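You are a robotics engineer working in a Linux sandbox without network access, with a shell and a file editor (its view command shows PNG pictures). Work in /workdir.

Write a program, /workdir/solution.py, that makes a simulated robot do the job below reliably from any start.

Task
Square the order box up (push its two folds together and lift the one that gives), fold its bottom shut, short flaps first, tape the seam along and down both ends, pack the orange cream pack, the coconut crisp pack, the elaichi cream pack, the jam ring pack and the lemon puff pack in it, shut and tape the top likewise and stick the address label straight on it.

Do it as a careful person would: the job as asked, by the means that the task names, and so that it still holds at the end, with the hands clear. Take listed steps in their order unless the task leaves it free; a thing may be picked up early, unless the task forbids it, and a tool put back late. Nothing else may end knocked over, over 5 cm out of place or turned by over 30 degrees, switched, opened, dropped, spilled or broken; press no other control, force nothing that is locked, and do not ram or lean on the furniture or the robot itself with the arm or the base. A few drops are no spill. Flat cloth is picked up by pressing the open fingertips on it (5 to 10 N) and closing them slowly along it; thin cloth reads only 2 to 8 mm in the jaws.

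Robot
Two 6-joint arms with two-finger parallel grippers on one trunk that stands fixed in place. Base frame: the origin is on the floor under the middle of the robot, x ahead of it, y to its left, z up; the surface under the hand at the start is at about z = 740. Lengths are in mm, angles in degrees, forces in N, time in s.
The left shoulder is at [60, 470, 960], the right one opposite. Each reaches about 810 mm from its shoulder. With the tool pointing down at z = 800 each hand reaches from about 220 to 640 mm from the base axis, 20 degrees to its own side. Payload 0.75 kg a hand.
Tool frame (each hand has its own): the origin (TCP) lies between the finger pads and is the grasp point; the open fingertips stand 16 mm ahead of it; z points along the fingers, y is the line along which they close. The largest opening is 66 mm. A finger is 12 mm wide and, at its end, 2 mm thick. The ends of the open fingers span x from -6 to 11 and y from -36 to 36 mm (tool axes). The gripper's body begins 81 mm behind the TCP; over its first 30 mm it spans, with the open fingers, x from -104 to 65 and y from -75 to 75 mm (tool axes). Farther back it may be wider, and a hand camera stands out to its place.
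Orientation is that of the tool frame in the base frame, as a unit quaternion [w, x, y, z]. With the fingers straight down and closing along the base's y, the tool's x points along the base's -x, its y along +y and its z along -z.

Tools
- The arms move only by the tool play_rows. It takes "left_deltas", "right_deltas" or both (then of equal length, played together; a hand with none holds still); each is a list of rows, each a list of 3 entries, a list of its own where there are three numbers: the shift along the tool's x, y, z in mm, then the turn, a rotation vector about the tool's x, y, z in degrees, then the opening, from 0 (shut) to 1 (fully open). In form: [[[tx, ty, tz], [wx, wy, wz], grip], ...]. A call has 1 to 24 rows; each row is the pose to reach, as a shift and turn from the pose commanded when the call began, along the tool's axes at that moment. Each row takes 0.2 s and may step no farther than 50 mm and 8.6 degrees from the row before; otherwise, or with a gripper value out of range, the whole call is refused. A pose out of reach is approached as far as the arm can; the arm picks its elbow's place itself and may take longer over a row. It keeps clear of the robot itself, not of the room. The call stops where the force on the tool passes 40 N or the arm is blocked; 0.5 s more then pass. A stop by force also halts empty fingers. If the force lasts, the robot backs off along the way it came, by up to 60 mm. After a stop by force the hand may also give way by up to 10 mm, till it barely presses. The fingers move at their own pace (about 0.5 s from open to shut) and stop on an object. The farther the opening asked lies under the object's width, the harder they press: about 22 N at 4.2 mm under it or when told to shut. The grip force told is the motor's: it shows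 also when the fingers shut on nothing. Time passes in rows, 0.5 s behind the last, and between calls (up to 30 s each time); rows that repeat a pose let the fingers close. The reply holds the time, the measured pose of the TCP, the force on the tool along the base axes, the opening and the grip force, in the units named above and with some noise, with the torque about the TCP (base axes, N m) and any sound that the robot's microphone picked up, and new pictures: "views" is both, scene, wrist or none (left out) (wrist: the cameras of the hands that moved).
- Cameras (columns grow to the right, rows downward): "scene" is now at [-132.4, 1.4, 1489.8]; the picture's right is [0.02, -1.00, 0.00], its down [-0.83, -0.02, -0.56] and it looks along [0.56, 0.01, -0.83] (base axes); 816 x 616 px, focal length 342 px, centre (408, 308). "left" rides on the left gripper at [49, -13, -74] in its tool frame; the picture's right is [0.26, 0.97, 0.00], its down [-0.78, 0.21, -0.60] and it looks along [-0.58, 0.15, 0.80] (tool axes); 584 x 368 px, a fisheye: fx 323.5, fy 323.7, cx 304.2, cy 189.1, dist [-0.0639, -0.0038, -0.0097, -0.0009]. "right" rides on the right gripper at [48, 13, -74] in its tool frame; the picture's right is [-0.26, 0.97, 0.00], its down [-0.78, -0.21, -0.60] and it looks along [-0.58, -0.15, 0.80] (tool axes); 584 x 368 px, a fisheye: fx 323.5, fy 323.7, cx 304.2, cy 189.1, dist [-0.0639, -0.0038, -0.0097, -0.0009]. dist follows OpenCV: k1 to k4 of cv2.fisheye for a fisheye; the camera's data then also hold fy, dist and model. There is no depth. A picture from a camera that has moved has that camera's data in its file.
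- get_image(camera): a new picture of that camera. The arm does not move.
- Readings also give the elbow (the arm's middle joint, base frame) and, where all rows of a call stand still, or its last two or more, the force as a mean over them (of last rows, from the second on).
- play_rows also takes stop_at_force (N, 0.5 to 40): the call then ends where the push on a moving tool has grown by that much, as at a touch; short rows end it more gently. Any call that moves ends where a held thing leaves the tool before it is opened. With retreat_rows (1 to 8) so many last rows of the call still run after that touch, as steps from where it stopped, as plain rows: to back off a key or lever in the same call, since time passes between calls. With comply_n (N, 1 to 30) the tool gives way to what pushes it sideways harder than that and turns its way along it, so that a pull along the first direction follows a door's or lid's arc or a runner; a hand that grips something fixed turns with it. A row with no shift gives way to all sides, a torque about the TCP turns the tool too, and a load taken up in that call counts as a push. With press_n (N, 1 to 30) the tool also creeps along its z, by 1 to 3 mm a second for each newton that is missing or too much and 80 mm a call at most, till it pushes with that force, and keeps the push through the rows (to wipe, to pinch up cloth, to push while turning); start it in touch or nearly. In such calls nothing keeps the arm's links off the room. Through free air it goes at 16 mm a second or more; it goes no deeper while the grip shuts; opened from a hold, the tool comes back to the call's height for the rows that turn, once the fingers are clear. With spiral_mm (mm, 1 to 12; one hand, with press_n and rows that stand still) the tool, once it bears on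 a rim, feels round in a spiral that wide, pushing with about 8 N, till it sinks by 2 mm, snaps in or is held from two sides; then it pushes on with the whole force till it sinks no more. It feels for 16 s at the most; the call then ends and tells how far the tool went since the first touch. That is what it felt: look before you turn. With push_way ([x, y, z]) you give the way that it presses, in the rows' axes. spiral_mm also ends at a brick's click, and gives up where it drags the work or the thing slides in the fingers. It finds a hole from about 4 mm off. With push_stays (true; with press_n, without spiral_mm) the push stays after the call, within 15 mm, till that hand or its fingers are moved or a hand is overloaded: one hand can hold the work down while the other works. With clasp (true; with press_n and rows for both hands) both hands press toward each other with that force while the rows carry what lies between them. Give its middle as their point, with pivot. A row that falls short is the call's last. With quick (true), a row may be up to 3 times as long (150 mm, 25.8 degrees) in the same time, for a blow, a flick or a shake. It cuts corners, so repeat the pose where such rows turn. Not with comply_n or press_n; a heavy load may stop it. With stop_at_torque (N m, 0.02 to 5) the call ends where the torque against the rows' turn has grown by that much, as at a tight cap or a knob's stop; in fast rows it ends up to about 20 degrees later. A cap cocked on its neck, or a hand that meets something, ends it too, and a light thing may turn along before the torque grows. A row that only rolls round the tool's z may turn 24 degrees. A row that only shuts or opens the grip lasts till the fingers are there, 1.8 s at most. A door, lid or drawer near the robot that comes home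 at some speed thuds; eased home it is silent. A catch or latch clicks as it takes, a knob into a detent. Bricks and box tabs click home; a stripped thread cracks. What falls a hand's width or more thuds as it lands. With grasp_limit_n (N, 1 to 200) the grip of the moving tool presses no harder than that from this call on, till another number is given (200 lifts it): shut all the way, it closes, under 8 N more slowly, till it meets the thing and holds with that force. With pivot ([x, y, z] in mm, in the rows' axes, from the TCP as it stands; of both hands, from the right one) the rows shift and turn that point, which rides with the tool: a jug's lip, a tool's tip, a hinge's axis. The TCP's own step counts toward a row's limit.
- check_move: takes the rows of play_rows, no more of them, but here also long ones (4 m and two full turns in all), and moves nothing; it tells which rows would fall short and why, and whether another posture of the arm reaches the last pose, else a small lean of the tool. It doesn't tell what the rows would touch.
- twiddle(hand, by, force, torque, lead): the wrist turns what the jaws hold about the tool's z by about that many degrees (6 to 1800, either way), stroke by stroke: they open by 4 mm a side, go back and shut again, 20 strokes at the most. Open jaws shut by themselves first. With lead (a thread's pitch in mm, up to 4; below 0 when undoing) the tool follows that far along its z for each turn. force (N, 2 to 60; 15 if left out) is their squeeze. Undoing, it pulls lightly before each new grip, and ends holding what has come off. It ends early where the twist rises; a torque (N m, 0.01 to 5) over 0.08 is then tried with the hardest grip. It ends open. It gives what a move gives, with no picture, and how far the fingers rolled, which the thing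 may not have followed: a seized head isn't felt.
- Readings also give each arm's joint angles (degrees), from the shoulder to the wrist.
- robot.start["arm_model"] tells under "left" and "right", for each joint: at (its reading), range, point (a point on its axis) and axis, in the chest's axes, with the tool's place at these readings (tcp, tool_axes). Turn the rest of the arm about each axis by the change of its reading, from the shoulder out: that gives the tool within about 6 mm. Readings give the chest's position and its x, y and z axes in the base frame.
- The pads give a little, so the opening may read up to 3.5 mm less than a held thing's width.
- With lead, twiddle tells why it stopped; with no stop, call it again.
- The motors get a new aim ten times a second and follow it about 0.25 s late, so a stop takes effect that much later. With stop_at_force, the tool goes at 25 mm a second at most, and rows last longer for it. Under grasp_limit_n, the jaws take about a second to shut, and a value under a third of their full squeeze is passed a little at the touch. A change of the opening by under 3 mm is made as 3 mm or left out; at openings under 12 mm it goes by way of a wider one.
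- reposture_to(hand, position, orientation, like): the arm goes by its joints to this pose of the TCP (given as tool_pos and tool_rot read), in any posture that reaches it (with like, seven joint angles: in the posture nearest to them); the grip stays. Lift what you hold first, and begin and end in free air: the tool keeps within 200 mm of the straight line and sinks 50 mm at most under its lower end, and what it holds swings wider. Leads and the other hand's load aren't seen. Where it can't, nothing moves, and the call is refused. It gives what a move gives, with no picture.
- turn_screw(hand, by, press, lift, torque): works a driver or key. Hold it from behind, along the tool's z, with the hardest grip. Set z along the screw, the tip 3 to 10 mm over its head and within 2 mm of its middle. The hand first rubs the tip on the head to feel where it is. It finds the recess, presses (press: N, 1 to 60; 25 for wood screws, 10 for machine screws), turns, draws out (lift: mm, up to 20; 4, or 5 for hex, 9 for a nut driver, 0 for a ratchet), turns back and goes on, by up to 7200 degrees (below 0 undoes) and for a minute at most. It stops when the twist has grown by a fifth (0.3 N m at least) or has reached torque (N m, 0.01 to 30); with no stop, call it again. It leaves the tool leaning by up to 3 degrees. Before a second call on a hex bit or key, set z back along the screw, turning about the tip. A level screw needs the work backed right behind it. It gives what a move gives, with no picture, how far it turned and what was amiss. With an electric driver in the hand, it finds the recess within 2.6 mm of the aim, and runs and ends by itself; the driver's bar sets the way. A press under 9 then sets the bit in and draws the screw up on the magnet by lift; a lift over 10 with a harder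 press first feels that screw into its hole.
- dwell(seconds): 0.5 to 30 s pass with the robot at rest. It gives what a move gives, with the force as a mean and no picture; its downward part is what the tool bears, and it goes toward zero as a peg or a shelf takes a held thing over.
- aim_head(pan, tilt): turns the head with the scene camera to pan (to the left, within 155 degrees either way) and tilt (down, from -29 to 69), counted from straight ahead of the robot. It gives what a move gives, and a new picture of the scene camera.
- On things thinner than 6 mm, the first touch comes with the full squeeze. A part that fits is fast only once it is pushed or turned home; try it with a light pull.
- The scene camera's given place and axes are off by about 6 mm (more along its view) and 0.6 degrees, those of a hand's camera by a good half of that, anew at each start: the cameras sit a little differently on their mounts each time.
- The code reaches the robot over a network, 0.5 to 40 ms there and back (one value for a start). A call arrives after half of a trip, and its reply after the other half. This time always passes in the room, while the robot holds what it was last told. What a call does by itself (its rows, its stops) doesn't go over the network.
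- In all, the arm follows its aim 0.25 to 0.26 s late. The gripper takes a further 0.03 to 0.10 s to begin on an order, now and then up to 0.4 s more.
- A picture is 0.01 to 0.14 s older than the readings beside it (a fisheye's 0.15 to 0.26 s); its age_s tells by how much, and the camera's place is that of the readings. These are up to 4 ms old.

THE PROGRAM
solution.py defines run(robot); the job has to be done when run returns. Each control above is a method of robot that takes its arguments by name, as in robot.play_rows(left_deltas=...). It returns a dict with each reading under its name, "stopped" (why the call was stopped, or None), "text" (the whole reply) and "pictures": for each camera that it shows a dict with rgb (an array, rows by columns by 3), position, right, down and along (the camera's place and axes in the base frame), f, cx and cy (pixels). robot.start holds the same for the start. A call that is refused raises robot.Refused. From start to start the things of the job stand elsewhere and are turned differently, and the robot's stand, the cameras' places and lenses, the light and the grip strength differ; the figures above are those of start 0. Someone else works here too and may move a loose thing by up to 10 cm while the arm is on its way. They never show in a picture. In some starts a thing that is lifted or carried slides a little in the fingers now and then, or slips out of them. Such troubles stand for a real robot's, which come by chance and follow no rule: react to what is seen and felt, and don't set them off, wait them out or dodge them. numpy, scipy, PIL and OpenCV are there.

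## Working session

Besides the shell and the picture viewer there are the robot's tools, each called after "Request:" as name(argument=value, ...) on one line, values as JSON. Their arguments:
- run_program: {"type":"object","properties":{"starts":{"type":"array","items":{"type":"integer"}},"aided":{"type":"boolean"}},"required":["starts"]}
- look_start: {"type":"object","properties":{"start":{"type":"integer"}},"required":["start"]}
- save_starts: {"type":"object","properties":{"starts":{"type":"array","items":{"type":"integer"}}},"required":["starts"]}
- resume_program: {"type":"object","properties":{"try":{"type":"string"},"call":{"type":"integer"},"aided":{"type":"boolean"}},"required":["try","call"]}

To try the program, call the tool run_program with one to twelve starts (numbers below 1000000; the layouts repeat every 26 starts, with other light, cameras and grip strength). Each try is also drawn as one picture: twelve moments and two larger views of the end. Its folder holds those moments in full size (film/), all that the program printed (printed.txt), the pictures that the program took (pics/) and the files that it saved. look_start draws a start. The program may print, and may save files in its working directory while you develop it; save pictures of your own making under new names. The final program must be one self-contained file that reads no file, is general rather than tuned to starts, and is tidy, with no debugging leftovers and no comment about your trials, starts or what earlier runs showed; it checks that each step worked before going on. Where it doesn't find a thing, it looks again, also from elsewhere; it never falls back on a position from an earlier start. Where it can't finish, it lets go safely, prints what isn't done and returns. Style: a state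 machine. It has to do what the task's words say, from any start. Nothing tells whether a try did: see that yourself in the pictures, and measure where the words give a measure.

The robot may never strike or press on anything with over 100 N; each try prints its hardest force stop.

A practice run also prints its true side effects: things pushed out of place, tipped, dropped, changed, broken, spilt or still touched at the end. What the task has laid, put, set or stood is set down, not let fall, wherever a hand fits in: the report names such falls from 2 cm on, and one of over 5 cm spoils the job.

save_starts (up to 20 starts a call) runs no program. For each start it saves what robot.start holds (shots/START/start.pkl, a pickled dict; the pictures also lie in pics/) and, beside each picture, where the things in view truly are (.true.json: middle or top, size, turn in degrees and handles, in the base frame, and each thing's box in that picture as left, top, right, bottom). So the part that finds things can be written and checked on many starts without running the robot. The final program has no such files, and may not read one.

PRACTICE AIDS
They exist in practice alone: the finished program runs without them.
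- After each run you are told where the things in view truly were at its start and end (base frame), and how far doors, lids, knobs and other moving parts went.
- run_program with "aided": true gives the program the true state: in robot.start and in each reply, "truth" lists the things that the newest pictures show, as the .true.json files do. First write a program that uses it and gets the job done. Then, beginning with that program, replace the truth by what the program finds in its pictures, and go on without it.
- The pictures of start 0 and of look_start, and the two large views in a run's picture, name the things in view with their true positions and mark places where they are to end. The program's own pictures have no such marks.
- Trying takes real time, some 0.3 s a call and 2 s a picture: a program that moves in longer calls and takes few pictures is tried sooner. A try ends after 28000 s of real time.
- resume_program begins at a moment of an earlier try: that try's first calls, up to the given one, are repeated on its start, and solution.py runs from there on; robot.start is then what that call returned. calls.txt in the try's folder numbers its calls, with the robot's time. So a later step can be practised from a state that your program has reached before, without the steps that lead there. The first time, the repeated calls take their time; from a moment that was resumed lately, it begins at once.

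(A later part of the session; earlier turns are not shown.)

```bash
cd /workdir && cat src/f_things.py src/g_poses.py
```

```text
# --------------------------------------------------- seeing the other things

WOOD = vec(150, 119, 85)
# Hue from and to, saturation from and to, and brightness from and to, once the wood looks like WOOD.
COLOURS = {'red': (-20, 9, 0.5, 1, 35, 999), 'tape': (18, 40, 0.58, 1, 45, 999), 'orange': (4, 34, 0.68, 1, 70, 999),
           'yellow': (43, 85, 0.5, 1, 45, 999), 'green': (95, 140, 0.35, 1, 60, 999), 'tray': (140, 175, 0.3, 1, 25, 130),
           'white': (-180, 180, 0, 0.22, 135, 999), 'robot': (-180, 180, 0, 0.35, 0, 85)}
PACKS = {'orange cream pack': 'orange', 'coconut crisp pack': 'white', 'elaichi cream pack': 'green',
         'jam ring pack': 'red', 'lemon puff pack': 'yellow'}


def circle(radius, count=16):
    angles = np.arange(count) * 360 / count
    return radius * np.column_stack([cosd(angles), sind(angles), 0 * angles])


def cylinder(centre, radius, low, high):
    return np.vstack([circle(radius) + (*centre, z) for z in (low, high)])


# Shapes are lists of a colour and the corners of a convex part. The gun's x runs from its handle to its roll.
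PACK_SHAPE = np.vstack([cylinder((0, 0), 23, -52, 52)[:, ::-1], lattice((-67, 67), (-23, 23), [0])])
LABEL_SHAPE = [('white', lattice((-57, 57), (-38, 38), [0]))]
HANDLE, ROLL, ROLLER = vec(-93, -17.5, 2), vec(34, 7.5, 0), vec(141.5, -50.5, 0)
GUN_SHAPE = [('tape', cylinder(ROLL[:2], 55, -22, 26)), ('red', cylinder(ROLL[:2], 37, 26, 27)),
             ('red', lattice((-153, -33), (-28, -7), (-16, 20)))]
HELD_GUN_SHAPE = [('tape', np.vstack([cylinder(ROLLER[:2], 12, -22, 26), cylinder((27, -46), 1, -22, 26)])),
                  GUN_SHAPE[0], GUN_SHAPE[2]]
GUN_SIZE = vec(310, 125, 60)
GUN_LEVEL, PACK_LEVEL = TABLE + 28, TABLE + 24


@dataclass(frozen=True)
class Place:
    p: np.ndarray
    yaw: float

    @property
    def axes(self):
        return turn(Z * self.yaw)


def white_balance(views):
    """The gains that give the table's wood its usual colour in one camera's pictures."""
    spots, logs = lattice(range(280, 900, 8), range(-550, 600, 8), [TABLE]), []
    for view in views:
        pixels = np.rint(view.pixel(spots)).astype(int)
        ahead = (spots - view.p) @ view.R[:, 2] > 0.6 * np.linalg.norm(spots - view.p, axis=1)
        columns, rows = pixels[ahead & (pixels >= 0).all(1) & (pixels < view.rgb.shape[1::-1]).all(1)].T
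        logs.append(np.log(view.rgb[rows, columns] + 1.0))
    red, green, blue = np.vstack(logs).T
    wood = (red - blue > 0.25) & (np.abs(red - green - 0.27) < 0.23) & (np.abs(red - 4.65) < 0.85)
    if wood.sum() < 200:
        raise Trouble('a camera does not show the table')
    return WOOD / np.exp(np.median(red[wood]) - vec(0, np.median((red - green)[wood]), np.median((red - blue)[wood])))


def coloured(view, colour):
    """1 where a picture has this colour and 0 elsewhere."""
    hsv = cv2.cvtColor(cv2.GaussianBlur((view.rgb * view.gains).astype(np.float32), (0, 0), 0.6), cv2.COLOR_RGB2HSV)
    hsv[..., 0] = wrap(hsv[..., 0])
    limits = np.reshape(COLOURS[colour], (3, 2))
    return ((hsv >= limits[:, 0]) & (hsv <= limits[:, 1])).all(2).astype(np.float32)


def sample(view, image, points):
    """A picture's values at a grid of points of the room."""
    pixels = view.pixel(points).astype(np.float32)
    return cv2.remap(image, pixels[..., 0], pixels[..., 1], cv2.INTER_LINEAR)


def level_grid(low, high, z, pitch):
    xs, ys = np.meshgrid(np.arange(low[0], high[0], pitch), np.arange(low[1], high[1], pitch), indexing='ij')
    return np.dstack([xs, ys, np.full(xs.shape, float(z))])


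def best_bar(grid, mask, length, width, yaws=range(0, 180, 6)):
    """Where on a level grid a bar of this size holds most of a mask, with little of it round about."""
    pitch = grid[1, 0, 0] - grid[0, 0, 0]
    offsets = level_grid(*np.outer((-1, 1), (1, 1)) * (pitch * (int(length * 0.75 / pitch) + 5)) + [[0], [1]], 0, pitch)
    found = []
    for yaw in yaws:
        over = (np.abs(offsets @ turn(Z * yaw))[..., :2] - (length / 2, width / 2)).max(2)
        inside, ring = over < 0, (over > 3) & (over < 18)
        response = cv2.filter2D(mask, -1, inside / inside.sum() - ring / ring.sum(), borderType=cv2.BORDER_CONSTANT)
        found.append((response.max(), yaw, response.argmax()))
    share, yaw, index = max(found)
    return Place(grid.reshape(-1, 3)[index], yaw), share


class Silhouette:
    """Rates how well a coloured shape covers its colours in a picture; the robot may hide parts of it."""

    def __init__(self, view, shape, p, R, miss=1.0):
        self.view, self.shape = view, shape
        pixels = view.pixel(p + np.vstack([points for _, points in shape]) @ R.T)
        size = np.linalg.norm(p - view.p) / view.focal[0]
        self.corner, self.zoom = pixels.min(0) - 45 / size, size * 1.2
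        self.size = np.clip((np.ptp(pixels, axis=0) + 90 / size) * self.zoom, 8, 600).astype(int)
        self.crop = np.column_stack([np.eye(2), -self.corner]) * self.zoom
        seen = 1 - coloured(view, 'robot')
        gains = [coloured(view, colour) * (1 + miss) - miss * seen for colour, _ in shape]
        self.gains = [cv2.warpAffine(gain, self.crop, self.size.tolist()) for gain in gains]

    def cover(self, p, R):
        """The summed agreement and the area of the shape at this pose."""
        parts = np.zeros(self.size[::-1], np.uint8)
        placed = [p + points @ R.T for _, points in self.shape]
        for i in np.argsort([-np.linalg.norm(points.mean(0) - self.view.p) for points in placed]).tolist():
            pixels = (self.view.pixel(placed[i]) - self.corner) * self.zoom
            cv2.fillConvexPoly(parts, cv2.convexHull(np.rint(pixels * 16).astype(np.int32)), i + 1, cv2.LINE_8, 4)
        return sum(gain[parts == i + 1].sum() for i, gain in enumerate(self.gains)), max(1, np.count_nonzero(parts))

    def fit(self, pose, steps, *others):
        """The parameters of pose() that fit this and other pictures best, sought from zero on, and the share that agrees."""
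        def cover(values):
            return np.sum([each.cover(*pose(values)) for each in (self, *others)], axis=0)

        best, scale = np.zeros(len(steps)), 1.0
        score, area = cover(best)
        moves = np.array([move for move in np.ndindex((3,) * len(steps)) if 0 < np.count_nonzero(np.subtract(move, 1)) < 3])
        for _ in range(60):
            tries = best + (moves - 1) * steps * scale
            covers = np.array([cover(values) for values in tries])
            pick = covers[:, 0].argmax()
            if covers[pick, 0] > score:
                best, (score, area) = tries[pick], covers[pick]
            elif scale < 0.1:
                break
            else:
                scale /= 2
        return best, score / area


def fit_place(view, shape, place, miss=1.0):
    """Refines where a level thing lies; also gives the share of it that has the right colours."""
    found, share = Silhouette(view, shape, place.p, place.axes, miss).fit(
        lambda v: (place.p + place.axes @ (v[0], v[1], 0), turn(Z * (place.yaw + v[2]))), vec(6, 6, 4))
    return Place(place.p + place.axes @ (found[0], found[1], 0), place.yaw + found[2]), share


def find_label(view, low=(520, -330), high=(850, 0)):
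    """The label on its feeder, or None."""
    grid = level_grid(low, high, LABEL_LEVEL, 2.0)
    place, share = best_bar(grid, sample(view, coloured(view, 'white'), grid), 114, 76, range(-45, 45, 5))
    return fit_place(view, LABEL_SHAPE, place, 0.3)[0] if share > 0.4 else None


def find_gun(view, low=(200, -720), high=(900, 300)):
    """The tape gun lying on the table with its roll up, or None."""
    grid = level_grid(low, high, GUN_LEVEL + 26, 3.0)
    radius = np.linalg.norm(level_grid((-57, -57), (58, 58), 0, 3.0), axis=2)
    core, rim = (cv2.filter2D(sample(view, coloured(view, colour), grid), -1, spot / spot.sum())
                 for colour, spot in (('red', radius < 35), ('tape', np.abs(radius - 47) < 8)))
    if (core * rim).max() < 0.15:
        return None
    roll, red = grid.reshape(-1, 3)[(core * rim).argmax()] - Z * 26, coloured(view, 'red')
    handles = [roll + (lattice(range(-150, -35, 5), (-24, -17, -10), [0]) - ROLL) @ turn(Z * yaw).T
               for yaw in range(-180, 180, 3)]
    yaw = 3 * cv2.blur(sample(view, red, np.array(handles)).mean(1), (1, 5)).argmax() - 180
    place, share = fit_place(view, GUN_SHAPE, Place(roll - turn(Z * yaw) @ ROLL, yaw))
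    return place if share > 0.3 else None


def find_handle(view, low=(200, -660), high=(900, 100)):
    """Roughly where the handle of a fallen gun lies, heading for the roll; or None."""
    grid = level_grid(low, high, GUN_LEVEL + 10, 3.0)
    bar, share = best_bar(grid, sample(view, coloured(view, 'red'), grid), 115, 30)
    rolls = [bar.p + side * 127 * bar.axes[:, 0] + np.vstack([circle(25), circle(50)]) for side in (1, -1)]
    backwards = sample(view, coloured(view, 'tape'), np.array(rolls)).sum(1).argmax()
    return Place(bar.p, bar.yaw - 180 * backwards) if share > 0.2 else None


def fit_fallen_gun(views, handle):
    """The position and axes of a gun that lies on either face or edge, perhaps propped up on something."""
    def pose(roll, values):
        R = handle.axes @ turn(values[3:]) @ turn(X * roll)
        return handle.p + handle.axes @ values[:3] - R @ HANDLE, R

    fits = []
    for roll in range(0, 360, 90):
        first, *others = (Silhouette(view, GUN_SHAPE, *pose(roll, np.zeros(6)), 0.5) for view in views)
        values, share = first.fit(partial(pose, roll), vec(8, 5, 8, 10, 6, 4), *others)
        fits.append((first.cover(*pose(roll, values))[0] + others[0].cover(*pose(roll, values))[0], *pose(roll, values)))
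    return max(fits, key=lambda fit: fit[0])[1:]


def find_roller(view, pose):
    """The slant and the sideways shift with which pose() puts the roller's black end face on a dark spot; else zeros."""
    face = ROLLER + 27 * Z + np.vstack([circle(3, 8), circle(8, 8)])
    tries = lattice(np.arange(-9, 9.1, 0.4), range(-36, 37, 3), [0])[:, :2]
    poses, red = [pose(*values) for values in tries], np.log(view.rgb[..., 0].astype(np.float32) + 8)
    inner, middle, outer = (sample(view, red, np.array([p + (face + Z * side) @ R.T for p, R in poses])).mean(1)
                            for side in (-8, 0, 8))
    contrast = np.minimum(inner, outer) - middle - ((tries / (30, 100)) ** 2).sum(1)
    return tries[contrast.argmax()] * (contrast.max() > 0.2)


def find_pack(view, name, low, high, level=PACK_LEVEL, keep_off=()):
    """A pack lying on this level outside the given blocks, or None."""
    grid = level_grid(low, high, level, 3.0)
    mask = sample(view, coloured(view, PACKS[name]), grid)
    for block in keep_off:
        mask[block.distance(grid) < 20] = 0
    place, share = best_bar(grid, mask, 135, 52)
    return fit_place(view, [(PACKS[name], PACK_SHAPE)], place, 0.1)[0] if share > 0.2 else None


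def taped(view, spots, across):
    """For each spot of a seam, whether there is tape on both its sides; hidden spots count as taped."""
    bright, warm, _ = chroma(view)
    grid = spots[:, None] + np.outer((-48, -42, 42, 48, -9, -6, 6, 9), across)
    bright, warm, hidden = (sample(view, image, grid) for image in (bright, warm, coloured(view, 'robot')))
    card = hidden[:, :4] < 0.1
    if not card.any():
        return np.ones(len(spots), bool)
    tape = (warm - np.median(warm[:, :4][card]) > 0.25) | (bright - np.median(bright[:, :4][card]) > 0.3)
    return (tape | (cv2.dilate(hidden, np.ones((3, 3))) > 0.1))[:, 4:].reshape(-1, 2, 2).any(2).all(1)


# ------------------------------------------------------------- hand poses
# A pose is (position, axes, grip, push). "Along" is the box's length, towards its left end.

FREE = np.zeros(3)
HEEL, TOE = vec(-4, 0, 17), vec(8, 0, 17)               # the two corners of the fingertips
PAD = vec(2, 0, 17)


def lean(side, angle):
    """The way of fingers that point down from a hand leaning over to one side."""
    return -Z * cosd(angle) - unit(side) * sind(angle)


def touch(point, R, contact, grip=None, push=FREE):
    """The pose that puts a point of the tool at a place."""
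    return point - R @ contact, R, grip, push


def raised(pose, shift):
    return pose[0] + shift, pose[1], pose[2], FREE


def sweep(pose, keys, count=5):
    """Poses along straight stretches between lists of a pose function's arguments."""
    return [pose(*values) for one, other in zip(keys, keys[1:]) for values in np.linspace(one, other, count + 1)[1:]]


def on_folds(box, shear, force=0.0, gap=0.0):
    """The left fingertips standing on the table at one fold of the flat box, the right pushing and lifting the other."""
    along, across = box.level_axes
    fold, tilt = vec(box.x, box.y, TABLE) + 130 * along, np.interp(shear, (50, 90), (12, 46))
    chord = -along * (260 + 180 * cosd(shear)) + Z * 176 * (sind(shear) - sind(2))
    out, rise = along * (4 * sind(shear) + gap), Z * np.interp(shear, (20, 70), (4, -5))
    return (touch(fold + out + along * 12 * cosd(tilt), frame(lean(along, tilt), across), HEEL, 0.8,
                  along * (unit(chord) @ along) * force - Z * min(force, 3)),
            touch(fold + chord - out - 8 * along + rise, frame(-Z, -across), TIP * Z, 0.8, -unit(chord) * force))


def on_ridge(box, shear, force=0.0, gap=0.0, lift=0.0):
    """The right hand astride the upper right edge of the lying box: one fingertip on top, the other against the wall."""
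    along = box.level_axes[0]
    ridge = vec(box.x, box.y, TABLE + 8) - along * (134 + 180 * cosd(shear)) + Z * 180 * sind(shear)
    inset = 48 - 22 * np.tan(np.radians(max(shear, 58) - 90))
    return touch(ridge + along * (inset - gap) + Z * lift, frame(lean(-along, 25), along), PAD + 26.5 * Y, 0.8,
                 along * min(force, 2.5) * (shear < 105) - Z * force)


def on_flat(box, shear, force=0.0, lift=0.0):
    """Both hands pressing the lying box flat, to slide it."""
    along, top = box.level_axes[0], vec(box.x, box.y, TABLE + 7 + 180 * sind(shear) + lift)
    return [touch(top + along * spot, turn(Z * (box.yaw + twist)) @ frame(lean(X, 10), Y), HEEL, 0.8, -Z * force)
            for twist, spot in ((-45, 70), (180, -50 - 180 * cosd(shear)))]


def on_corners(box, force=0.0, gap=0.0, lift=0.0):
    """Both hands astride opposite upright edges of the shut box, to slide it."""
    along, across = box.level_axes
    corner, out = along * 134 - across * 94, unit(along - across)
    return [touch(box.lid + side * (corner + out * gap) + Z * lift, frame(lean(side * Y - X / 2, 8), np.cross(side * out, Z)),
                  vec(13, 0, -8), 0.8, -side * out * force) for side in (1, -1)]


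def on_flap_tops(box, grip, lift=0.0):
    """Both hands pinching the upright short flaps from above."""
    along, angles = box.level_axes[0], getattr(box, box.end)[1::2]
    return [(box.centre + side * along * (132 - 76 * sind(angle)) + Z * (49 + 76 * cosd(angle) + lift),
             frame(lean(side * Y - X, max(6, lift / 3)), along), grip, FREE) for side, angle in zip((1, -1), angles)]


def on_ends(middle, yaw, roll, dip, force=0.0, gap=0.0):
    """Both hands clasping the end walls: the left with shut fingers as a pivot, the right with open ones."""
    along, across, _ = turn(Z * yaw).T
    return [touch(middle + side * along * (133 + gap),
                  turn(across * -side * dip) @ turn(along * roll) @ frame(-side * along, side * across), PAD,
                  float(side < 0), -side * along * force) for side in (1, -1)]


def on_short_flap(box, side, angle, force=0.0, radius=58.0, gap=0.0):
    """A hand folding the short flap at one end; it can bend the flap on into the box."""
    along, across = box.level_axes
    end = side * along
    normal = end * cosd(angle) + Z * sind(angle)
    early = np.clip(1 - angle / 60, 0, 1)
    way = lean(end, 15 + 15 * early) if side > 0 else lean(end * (1 - 0.7 * early) + across * early, 15 + 10 * early)
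    point = box.centre + end * 130 + Z * 49 + radius * (Z * cosd(angle) - end * sind(angle)) + normal * (4 + gap)
    return touch(point, frame(way, side * across), TOE + (PAD - TOE) * np.clip((angle - 65) / 25, 0, 1), 0.5, -normal * force)


def pinning_short_flap(box, angle, force=0.0, radius=58.0, gap=0.0):
    """The right hand folding its short flap with shut fingers, which leave room for a long flap."""
    along, across = box.level_axes
    normal = -along * cosd(angle) + Z * sind(angle)
    point = (box.centre - along * 130 + Z * 49 + radius * (Z * cosd(angle) + along * sind(angle)) + normal * (4 + gap)
             + across * np.interp(radius, (25, 58), (12, 0)))
    return touch(point, frame(lean(-along, 30 * (1 - angle / 90)), along), vec(2, 2, 17), 0, -normal * force)


def on_long_flap(box, side, angle, force=0.0, gap=0.0):
    """The left (side -1) or right (side 1) hand folding a long flap; the left ends astride the seam."""
    along, across = box.level_axes
    normal = side * across * cosd(angle) + Z * sind(angle)
    spot = 45 - side * np.interp(angle, (20, 45, 70, 85), (12, 20, 28, 30))
    if side < 0:
        tilt = np.interp(angle, (0, 20, 45, 70, 85, 90), (0, 5, 20, 20, 12, 0))
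        R = turn(along * tilt) @ turn(Z * (min(box.yaw, 130) - 25)) @ frame(lean(X, 35 - angle / 4.5), Y)
        contact = TOE + (HEEL - TOE) * np.clip(angle / 60, 0, 1) - 24 * Y
    else:
        R = frame(lean(across - along * 0.6, 45), along)
        contact = min((HEEL, TOE), key=lambda corner: normal @ R @ corner)
    point = (box.centre + along * spot + side * across * 90 + Z * 53
             + 70 * (Z * cosd(angle) - side * across * sind(angle)) + normal * (4 + gap))
    return touch(point, R, contact, 0.72 * (side < 0), -normal * force)


def on_long_flaps(box, *values):
    return [on_long_flap(box, side, *values) for side in (-1, 1)]


def beside_seam(box, force=0.0, gap=0.0):
    """The left hand holding the box by the far edge of its upper face."""
    along, across = box.level_axes
    R = frame(lean(along / 2 - across, 18), along + across / 2)
    return touch(box.lid + along * 75 - across * 80 + Z * (2 + gap), R, HEEL, 0.1, -Z * force)


def on_handle(gun):
    """The grasp of the gun's handle, aslant so that its end comes to rest against the hand."""
    ahead, aside, _ = gun.axes.T
    return gun.p - gun.axes @ GUN_GRASP - 3 * ahead, frame(lean(-ahead, GUN_SLANT), aside)


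def gun_in_hand(slant, *shift):
    """The held gun's position and axes in the tool frame, from its seat: its slant and its shift along its own axes."""
    axes = turn(Y * (slant + 180))
    return axes @ (GUN_GRASP + shift), axes


def pinch(point, ahead, side, slant, tilt=0.0):
    """A pinch from above, in which the gun's handle can swing; the tool's y is to the gun's left (side 1) or right."""
    return touch(point, turn(ahead * tilt) @ frame(lean(-ahead, slant), side * np.cross(Z, ahead)), PINCH)


def on_pack(point, way, grip=None, tilt=0.0):
    """The grasp of a pack whose length lies this way."""
    return touch(point, turn(way * tilt) @ frame(lean(way, 20), np.cross(way, Z)), PACK_GRASP, grip)


def in_box(box, spot, height, grip=None, twist=0.0):
    """The grasp of a pack that lies across the open box; the hand only just fits between the long walls."""
    along, across = box.level_axes
    return on_pack(vec(box.x, box.y, TABLE + height) + along * spot - across * 10, turn(Z * twist) @ across, grip)


def on_label(point, way, dip, grip=None):
    """The grasp of the label's edge, with one finger above it and one below."""
    return touch(point, frame(way * cosd(dip) - Z * sind(dip), Z), TIP * Z, grip)


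GUN_GRASP, GUN_SLANT, GUN_SEAT = vec(54, 17.3, 10), 30.0, vec(33, 0, 0, 0)
PINCH, PACK_GRASP = vec(2, 0, 9), vec(2, 0, 13)
```

```bash
cd /workdir && cat src/b_arms.py src/d_paths.py
```

```text
# -------------------------------------------------------------------- arms

TIP = 16.0                                              # fingertips ahead of the TCP
SAG = vec(0, 0.15, -0.10, 0, 0, 0)                      # motors rest this far off their aim ...
SAG_PER_NM = vec(0, 0.145, 0.155, 0.45, 0.30, 0.5)      # ... and this much more under load
GIVE_PER_NM = vec(0.8, 0.21, 0.25, 0.9, 0.45, 4.5)       # what they give to a push on the tool
DRAG = vec(0.08, 0.20, 0.14, 0.17, 0.25, 0.30)          # friction makes them trail by this ...
DRAG_PER_NM = vec(0, 0.085, 0.105, 0.40, 0.05, 0.3)     # ... and by this much more under load
MOST_TORQUE = 10.0                                      # the shoulder cannot bear much more (N m)


class Arm:
    """One arm. Poses are true ones: joint offsets, sag and friction are allowed for here."""

    def __init__(self, name, reading):
        self.name = name
        self.side = 1 if name == 'left' else -1
        self.signs = vec(-1, 1, 1, -1, 1, -1) if name == 'left' else np.ones(6)
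        self.shoulder = np.array(reading['chest position']) + reading['arm_model'][name]['point'][1]
        self.offset = np.zeros(6)
        self.mount = (np.zeros(3), np.eye(3))
        self.way = np.zeros(6)
        self.push = np.zeros(3)
        self.hold(None)
        self.read(reading)
        self.grip = min(1.0, self.opening / 66)
        self.aim = (self.read_p, self.read_R)
        self.goal_q = self.q

    def hold(self, thing, weight=0.0, middle=TIP * Z, contact=TIP * Z, corners=(), underside=Z):
        """Notes what the hand holds, with its points and the side that is to stay down, in tool axes."""
        self.holds, self.load, self.contact, self.underside = thing, (weight, middle), contact, underside
        self.carried = np.reshape(corners, (-1, 3))

    def read(self, reading):
        self.motors = np.array(reading[self.name + '_joint angles'])[[0, 1, 3, 4, 5, 6]] * self.signs
        self.read_p = np.array(reading[self.name + '_tool_pos'])
        self.read_R = from_quat(reading[self.name + '_tool_rot'])
        self.force = np.array(reading[self.name + '_wrist_force'])
        self.opening = reading[self.name + '_opening']

    @property
    def q(self):
        return self.motors + self.offset

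    @property
    def pose(self):
        """Where the tool is."""
        p, R = chain(self.shoulder, self.q)[:2]
        p0, R0 = chain(self.shoulder, self.motors)[:2]
        return self.read_p + p - p0, R @ R0.T @ self.read_R

    @property
    def goal(self):
        """Where the tool was last sent."""
        return chain(self.shoulder, self.goal_q)[:2]

    @property
    def lag(self):
        """How far the point of contact is held off its goal."""
        (p, R), (goal_p, goal_R) = self.pose, self.goal
        return p - goal_p + (R - goal_R) @ self.contact

    def solve(self, p, R, near=None):
        """The joint angles for a pose that lie nearest to the given ones."""
        near = self.goal_q if near is None else near
        found = postures(self.shoulder, p, R)
        if not found:
            raise Trouble(f'the {self.name} arm cannot reach {np.round(p)}')
        return min(found, key=lambda q: np.abs(q - near).sum())

    def torque(self, q):
        """What the weight of the arm and its load puts on each joint (N m)."""
        p, R, points, axes = chain(self.shoulder, q)
        shoulder, elbow, wrist = points[1:4]
        weights = [((shoulder + elbow) / 2, 7.8, 2), (elbow + 0.35 * (wrist - elbow), 3.1, 3),
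                   (elbow + 0.8 * (wrist - elbow), 3.9, 4), (wrist + 40 * R[:, 2], 1.2, 5),
                   (wrist + 100 * R[:, 2] - 10 * R[:, 0], 6.4, 6), (p + R @ self.load[1], self.load[0], 6)]
        torque = np.zeros(6)
        for at, newtons, joints in weights:
            torque[:joints] += newtons / 1000 * (np.cross(at - points, -Z) * axes).sum(1)[:joints]
        return torque

    def give(self, q):
        """How the joints yield (degrees) to a newton along each axis at the point of contact."""
        p, R, points, axes = chain(self.shoulder, q)
        return GIVE_PER_NM[:, None] * np.cross(axes, p + R @ self.contact - points) / 1000

    @property
    def felt(self):
        """The force with which the tool pushes, from how far the joints are held off their aim."""
        give, off = self.give(self.q), self.q - self.goal_q
        trust = 1 / vec(0.1, 0.2, 0.2, 0.3, 0.25, 0.5)
        return self.push - np.linalg.lstsq(give * trust[:, None], off * trust, rcond=None)[0]

    def command(self, q, way, push):
        """The pose to command so that the joints, moving this way, rest at q and push with this force."""
        torque = self.torque(q)
        lead = (DRAG + DRAG_PER_NM * np.abs(torque)) * way - SAG - SAG_PER_NM * torque + self.give(q) @ push
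        return chain(self.shoulder, q - self.offset + lead)[:2]

    def plan(self, path):
        """Rows (joints, way, commanded pose, grip, push) along a path of (position, axes, grip, push)."""
        q, way, rows = self.goal_q, self.way, []
        for p, R, grip, push in path:
            new = self.solve(p, R, q)
            if joint_room(new - self.offset) < 1 or np.abs(new - q).max() > 22:
                raise Trouble(f'the {self.name} arm has no posture for {np.round(p)}')
            q, way = new, np.clip(way + (new - q) / 0.15, -1, 1)
            rows.append((q, way, self.command(q, way, push), grip, push))
        return rows


class Body:
    """The robot: both arms and the cameras."""

    def __init__(self, robot):
        self.robot = robot
        self.left, self.right = self.arms = Arm('left', robot.start), Arm('right', robot.start)
        self.head_shift, self.head_turn = np.zeros(3), np.eye(3)
        self.gains = {}
        self.blocks = {}
        self.heard = ''

    def call(self, name, **arguments):
        try:
            reply = getattr(self.robot, name)(**arguments)
        except self.robot.Refused as refusal:
            raise Trouble(f'{name} was refused: {refusal}') from None
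        if 'left_tool_pos' in reply:
            for arm in self.arms:
                arm.read(reply)
        self.heard += str(reply.get('heard', ''))
        return reply

    def look(self, arm=None):
        """A picture from an arm's camera or, with none, from the head's."""
        name = arm.name if arm else 'scene'
        self.call('dwell', seconds=0.5)
        view = View(self.call('get_image', camera=name)['pictures'][name])
        view.arm, view.gains = arm, self.gains.get(name)
        if arm is None:
            view.p, view.R = view.p + self.head_shift, self.head_turn @ view.R
        else:
            p, view.tool = arm.pose
            to_true = view.tool @ arm.read_R.T
            view.p = p + to_true @ (view.p - arm.read_p) + view.tool @ arm.mount[0]
            view.R = view.tool @ arm.mount[1] @ arm.read_R.T @ view.R
            view.q = arm.q
        return view

    def swing(self, arm, q, splits=3):
        """Takes an arm through free air to these joint angles, in halves if the whole way is refused."""
        way = np.clip(arm.way + (q - arm.q) / 0.15, -1, 1)
        p, R = arm.command(q, way, np.zeros(3))
        like = np.insert((q - arm.offset) * arm.signs, 2, 0.0)
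        try:
            reply = self.call('reposture_to', hand=arm.name, position=p.tolist(), orientation=to_quat(R),
                              like=like.tolist())
        except Trouble:
            if not splits:
                raise
            self.swing(arm, (arm.goal_q + q) / 2, splits - 1)
            return self.swing(arm, q, splits - 1)
        arm.goal_q, arm.way, arm.aim, arm.push = q, way, (p, R), np.zeros(3)
        if reply['stopped']:
            arm.goal_q, arm.aim = arm.q, (arm.read_p, arm.read_R)
            raise Trouble(f'the {arm.name} arm was stopped on its way')

    def glide(self, arm, q, legs):
        """Takes the point of contact along a straight line by the joints, which also gets past a straight wrist."""
        start = arm.goal_q
        ends = [p + R @ arm.contact for p, R, *_ in (chain(arm.shoulder, start), chain(arm.shoulder, q))]
        for k in np.linspace(0, 1, legs + 1)[1:]:
            now = start + (q - start) * k
            for _ in range(10):
                p, R = chain(arm.shoulder, now)[:2]
                at = p + R @ arm.contact
                now[:3] += np.linalg.solve(jacobian(arm.shoulder, now, at)[:3, :3], ends[0] + (ends[1] - ends[0]) * k - at)
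            self.swing(arm, now)

    def move(self, routes, step=24.0, spin=6.0, wait=0):
        """Moves arms in step along their lists of (position, axes, grip, push); None keeps a value."""
        paths = {arm: [(*arm.goal, arm.grip, arm.push)] for arm in routes}
        for i in range(max(map(len, routes.values()))):
            legs, count = {}, 1
            for arm, route in routes.items():
                old = paths[arm][-1]
                new = tuple(route[min(i, len(route) - 1)]) + (None,) * 3
                p, R, grip, push = (was if now is None else now for was, now in zip(old, new))
                shift, twist, more = p - old[0], turn_of(old[1].T @ R), push - old[3]
                legs[arm] = (old, shift, twist, grip, more)
                count = max(count, np.linalg.norm(shift) / step + np.linalg.norm(more) / 3,
                            np.linalg.norm(twist) / spin + np.linalg.norm(more) / 10)
            count = int(np.ceil(count - 1e-6))
            for arm, (old, shift, twist, grip, more) in legs.items():
                paths[arm] += [(old[0] + shift * k / count, old[1] @ turn(twist * k / count), grip,
                                old[3] + more * k / count) for k in range(1, count + 1)]
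        plans = {arm: arm.plan(path[1:] + path[-1:] * wait) for arm, path in paths.items()}
        for first in range(0, len(next(iter(plans.values()))), 24):
            self._play({arm: rows[first:first + 24] for arm, rows in plans.items()})

    def _play(self, plans):
        deltas = {arm.name + '_deltas': [[(arm.aim[1].T @ (p - arm.aim[0])).tolist(),
                                          turn_of(arm.aim[1].T @ R).tolist(), float(grip)]
                                         for _, _, (p, R), grip, _ in rows] for arm, rows in plans.items()}
        reply = self.call('play_rows', **deltas)
        if reply['stopped'] or any('out of reach' in key for key in reply):
            reached = min(np.abs([row[0] for row in rows] - arm.q).sum(1).argmin() for arm, rows in plans.items())
            for arm, rows in plans.items():
                _, arm.way, _, arm.grip, _ = rows[reached]
                arm.goal_q, arm.aim, arm.push = arm.q, (arm.read_p, arm.read_R), np.zeros(3)
            for arm in plans:
                with suppress(Trouble):
                    self.swing(arm, arm.q, splits=0)
            if 'left the tool' in str(reply['stopped']) and all(arm.holds is None and arm.grip > 0.5 for arm in plans):
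                return self._play({arm: rows[reached:] for arm, rows in plans.items()})
            raise Trouble(reply['stopped'] or 'a hand fell short of its path')
        for arm, rows in plans.items():
            arm.goal_q, arm.way, arm.aim, arm.grip, arm.push = rows[-1]

    def go(self, arm, *route, **options):
        self.move({arm: route}, **options)

    def both(self, *pairs, **options):
        self.move(dict(zip(self.arms, zip(*pairs))), **options)

    def grip(self, arm, grip, wait=3):
        self.go(arm, (None, None, grip), wait=wait)

    def lift_off(self, arm, *shifts):
        """Ends a push and takes the hand through these shifts from where it is."""
        p, R = arm.goal
        self.go(arm, (p, R, None, np.zeros(3)), *[(p + shift, R) for shift in shifts], step=15)


# ------------------------------------------------------- ways through free air

class Block:
    """A box-shaped piece of the room that the arms keep out of."""

    def __init__(self, centre, size, axes=np.eye(3)):
        self.centre, self.half, self.axes = np.asarray(centre, float), np.asarray(size, float) / 2, axes

    def distance(self, points):
        over = np.abs((points - self.centre) @ self.axes) - self.half
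        return np.linalg.norm(np.maximum(over, 0), axis=-1) + np.minimum(over.max(-1), 0)


FURNITURE = [Block((600, 0, TABLE - 200), (2000, 2000, 400)), Block((-330, 0, 433), (1000, 1400, 800)),
             Block((-170, 0, 1200), (200, 200, 800))]


def lattice(xs, ys, zs):
    return np.stack(np.meshgrid(xs, ys, zs), -1).reshape(-1, 3).astype(float)


PALM = np.vstack([lattice((-22, 22), np.linspace(-76, 76, 7), (-97, -71)), lattice((40, 62), (-24, 24), (-90, -70)),
                  lattice((-42, 20), (-35, 0, 35), (-120, -150, -175, -200)),
                  *(lattice([x], (-23, 23), [z]) for x, z in ((-100, -92), (-117, -117), (-80, -135), (-70, -100)))])
FINGER = vec((-4, 1, 17), (8, 1, 17), (-11, 10, 0), (11, 10, 0), (-19, 20, -25), (16, 20, -25), (-27, 25, -48),
             (27, 25, -48), (-19, 5, -25), (16, 5, -25))


def outline(arm, q):
    """Balls (centres and radii) that cover an arm and what it carries."""
    p, R, joints, _ = chain(arm.shoulder, q)
    finger = FINGER + Y * arm.grip * 33
    hand = p + np.vstack([PALM, finger, finger * (1, -1, 1), arm.carried]) @ R.T
    links = np.vstack([np.linspace(joints[1], joints[2], 7), np.linspace(joints[2], joints[3], 9)])
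    return np.vstack([hand, links]), np.repeat((0.0, 40.0), (len(hand), len(links)))


def clearance(body, arm, q):
    """How far an arm at these joint angles stays from the room and from the other arm."""
    points, radii = outline(arm, q)
    other = body.left if arm is body.right else body.right
    others, other_radii = outline(other, other.goal_q)
    room = min((block.distance(points) - radii).min() for block in FURNITURE + list(body.blocks.values()))
    return min(room, (cdist(points, others) - radii[:, None] - other_radii).min() - 10)


def joint_gap(one, other):
    return np.abs((other - one) * (3, 3, 2, 1, 1, 0.6)).sum(-1)


def leg_is_free(body, arm, one, other):
    """Whether the straight way between two nodes (joint angles, margin) keeps its distance and spares what is carried."""
    count = int(joint_gap(one[0], other[0]) / 7) + 2
    strain = max(MOST_TORQUE, *(arm.torque(q)[1] + 0.1 for q, _ in (one, other)))
    for i in sorted(range(count), key=lambda i: -(i & -i)):
        q = one[0] + (other[0] - one[0]) * i / count
        margin = min(30, one[1] + 3 * i, other[1] + 3 * (count - i))
        if (clearance(body, arm, q) < margin or (chain(arm.shoulder, q)[1] @ arm.underside)[2] > 0.55
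                or arm.torque(q)[1] > strain):
            return False
    return True


def find_way(body, arm, goal):
    """Joint angles to pass through on a free way to the goal: two trees of ways grow towards each other."""
    def node(q):
        return q, min(30, clearance(body, arm, q) - 3)

    def nearest(tree, q):
        return min(tree, key=lambda way: joint_gap(way[-1][0], q))

    def shortened(way):
        last = next(i for i in range(len(way) - 1, 0, -1) if i == 1 or leg_is_free(body, arm, way[0], way[i]))
        return [way[last][0]] + (shortened(way[last:]) if last < len(way) - 1 else [])

    random, ends = np.random.default_rng(0), [node(arm.goal_q), node(goal)]
    if leg_is_free(body, arm, *ends):
        return [goal]
    trees = [[[end]] for end in ends]
    for attempt in range(3000):
        own, other = trees[attempt % 2], trees[1 - attempt % 2]
        q = goal + (arm.goal_q - goal) * random.uniform(0, 1, 2).repeat(3)
        q[:3] += (REST[arm.name][:3] - q[:3]) * random.uniform(0, 1)
        q = q + random.normal(0, 1, 6) * (15, 12, 12, 25, 25, 25) * min(2, attempt / 30)
        way = nearest(own, q)
        new = node(way[-1][0] + (q - way[-1][0]) * min(1, random.uniform(30, 200) / joint_gap(way[-1][0], q)))
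        if joint_room(new[0]) < 8 or abs(new[0][4]) < 10 or new[1] < min(30, way[-1][1] + 5) or arm.torque(new[0])[1] > MOST_TORQUE:
            continue
        if leg_is_free(body, arm, way[-1], new):
            own.append(way + [new])
            rest = nearest(other, new[0])
            if leg_is_free(body, arm, new, rest[-1]):
                way = own[-1] + rest[::-1]
                return shortened(way[::-1] if attempt % 2 else way)
    raise Trouble(f'the {arm.name} arm finds no free way')


def travel(body, arm, goal):
    """Takes an arm to these joint angles without touching anything."""
    for end in find_way(body, arm, goal):
        start = arm.goal_q
        count = int(np.abs((end - start) / (40, 30, 30, 50, 40, 70)).max()) + 1
        for q in np.linspace(start, end, count + 1)[1:]:
            body.swing(arm, q)


def posture_for(arm, route, margin=4):
    """Joint angles for the first pose of a route from which the arm can follow all of it with most room."""
    rated = []
    for first in postures(arm.shoulder, *route[0][:2]):
        q, room = first, joint_room(first)
        for (p0, R0, *_), (p1, R1, *_) in zip(route, route[1:]):
            twist = turn_of(R0.T @ R1)
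            count = int(max(np.linalg.norm(p1 - p0) / 30, np.linalg.norm(twist) / 6)) + 1
            for k in np.linspace(0, 1, count + 1)[1:]:
                found = postures(arm.shoulder, p0 + (p1 - p0) * k, R0 @ turn(twist * k))
                new = min(found, key=lambda near: np.abs(near - q).sum(), default=q + 90)
                room = min(room, joint_room(new), abs(new[4]) - 4, 2 * (22 - np.abs(new - q).max()))
                q = new
        if room > margin:
            rated.append((min(room, 20) - np.abs(first - arm.goal_q).sum() / 100, first))
    if not rated:
        raise Trouble(f'the {arm.name} arm has no posture for {np.round(route[0][0])}')
    return max(rated, key=lambda item: item[0])[1]


def reach(body, arm, route):
    """Takes an arm to the first pose of a route, in a posture that can follow the rest of it."""
    travel(body, arm, posture_for(arm, route))


def peek(body, arm, target, way, distance):
    """A picture of a place from this distance, looking this way with a hand's camera."""
    along, down = unit(vec(-0.58, 0.15 * arm.side, 0.8)), unit(vec(-0.78, 0.21 * arm.side, -0.6))
    options = []
    for up in (Z, -Z, X, -X, Y, -Y):
        if abs(up @ unit(way)) < 0.9:
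            R = frame(way, up) @ frame(along, down).T
            p = target - unit(way) * distance - R @ vec(48.5, -13 * arm.side, -74)
            options += [q for q in postures(arm.shoulder, p, R) if joint_room(q) > 6 and clearance(body, arm, q) > 25]
    if not options:
        raise Trouble(f'the {arm.name} arm cannot look at {np.round(target)}')
    travel(body, arm, min(options, key=lambda q: np.abs(q - arm.q).sum()))
    return body.look(arm)
```

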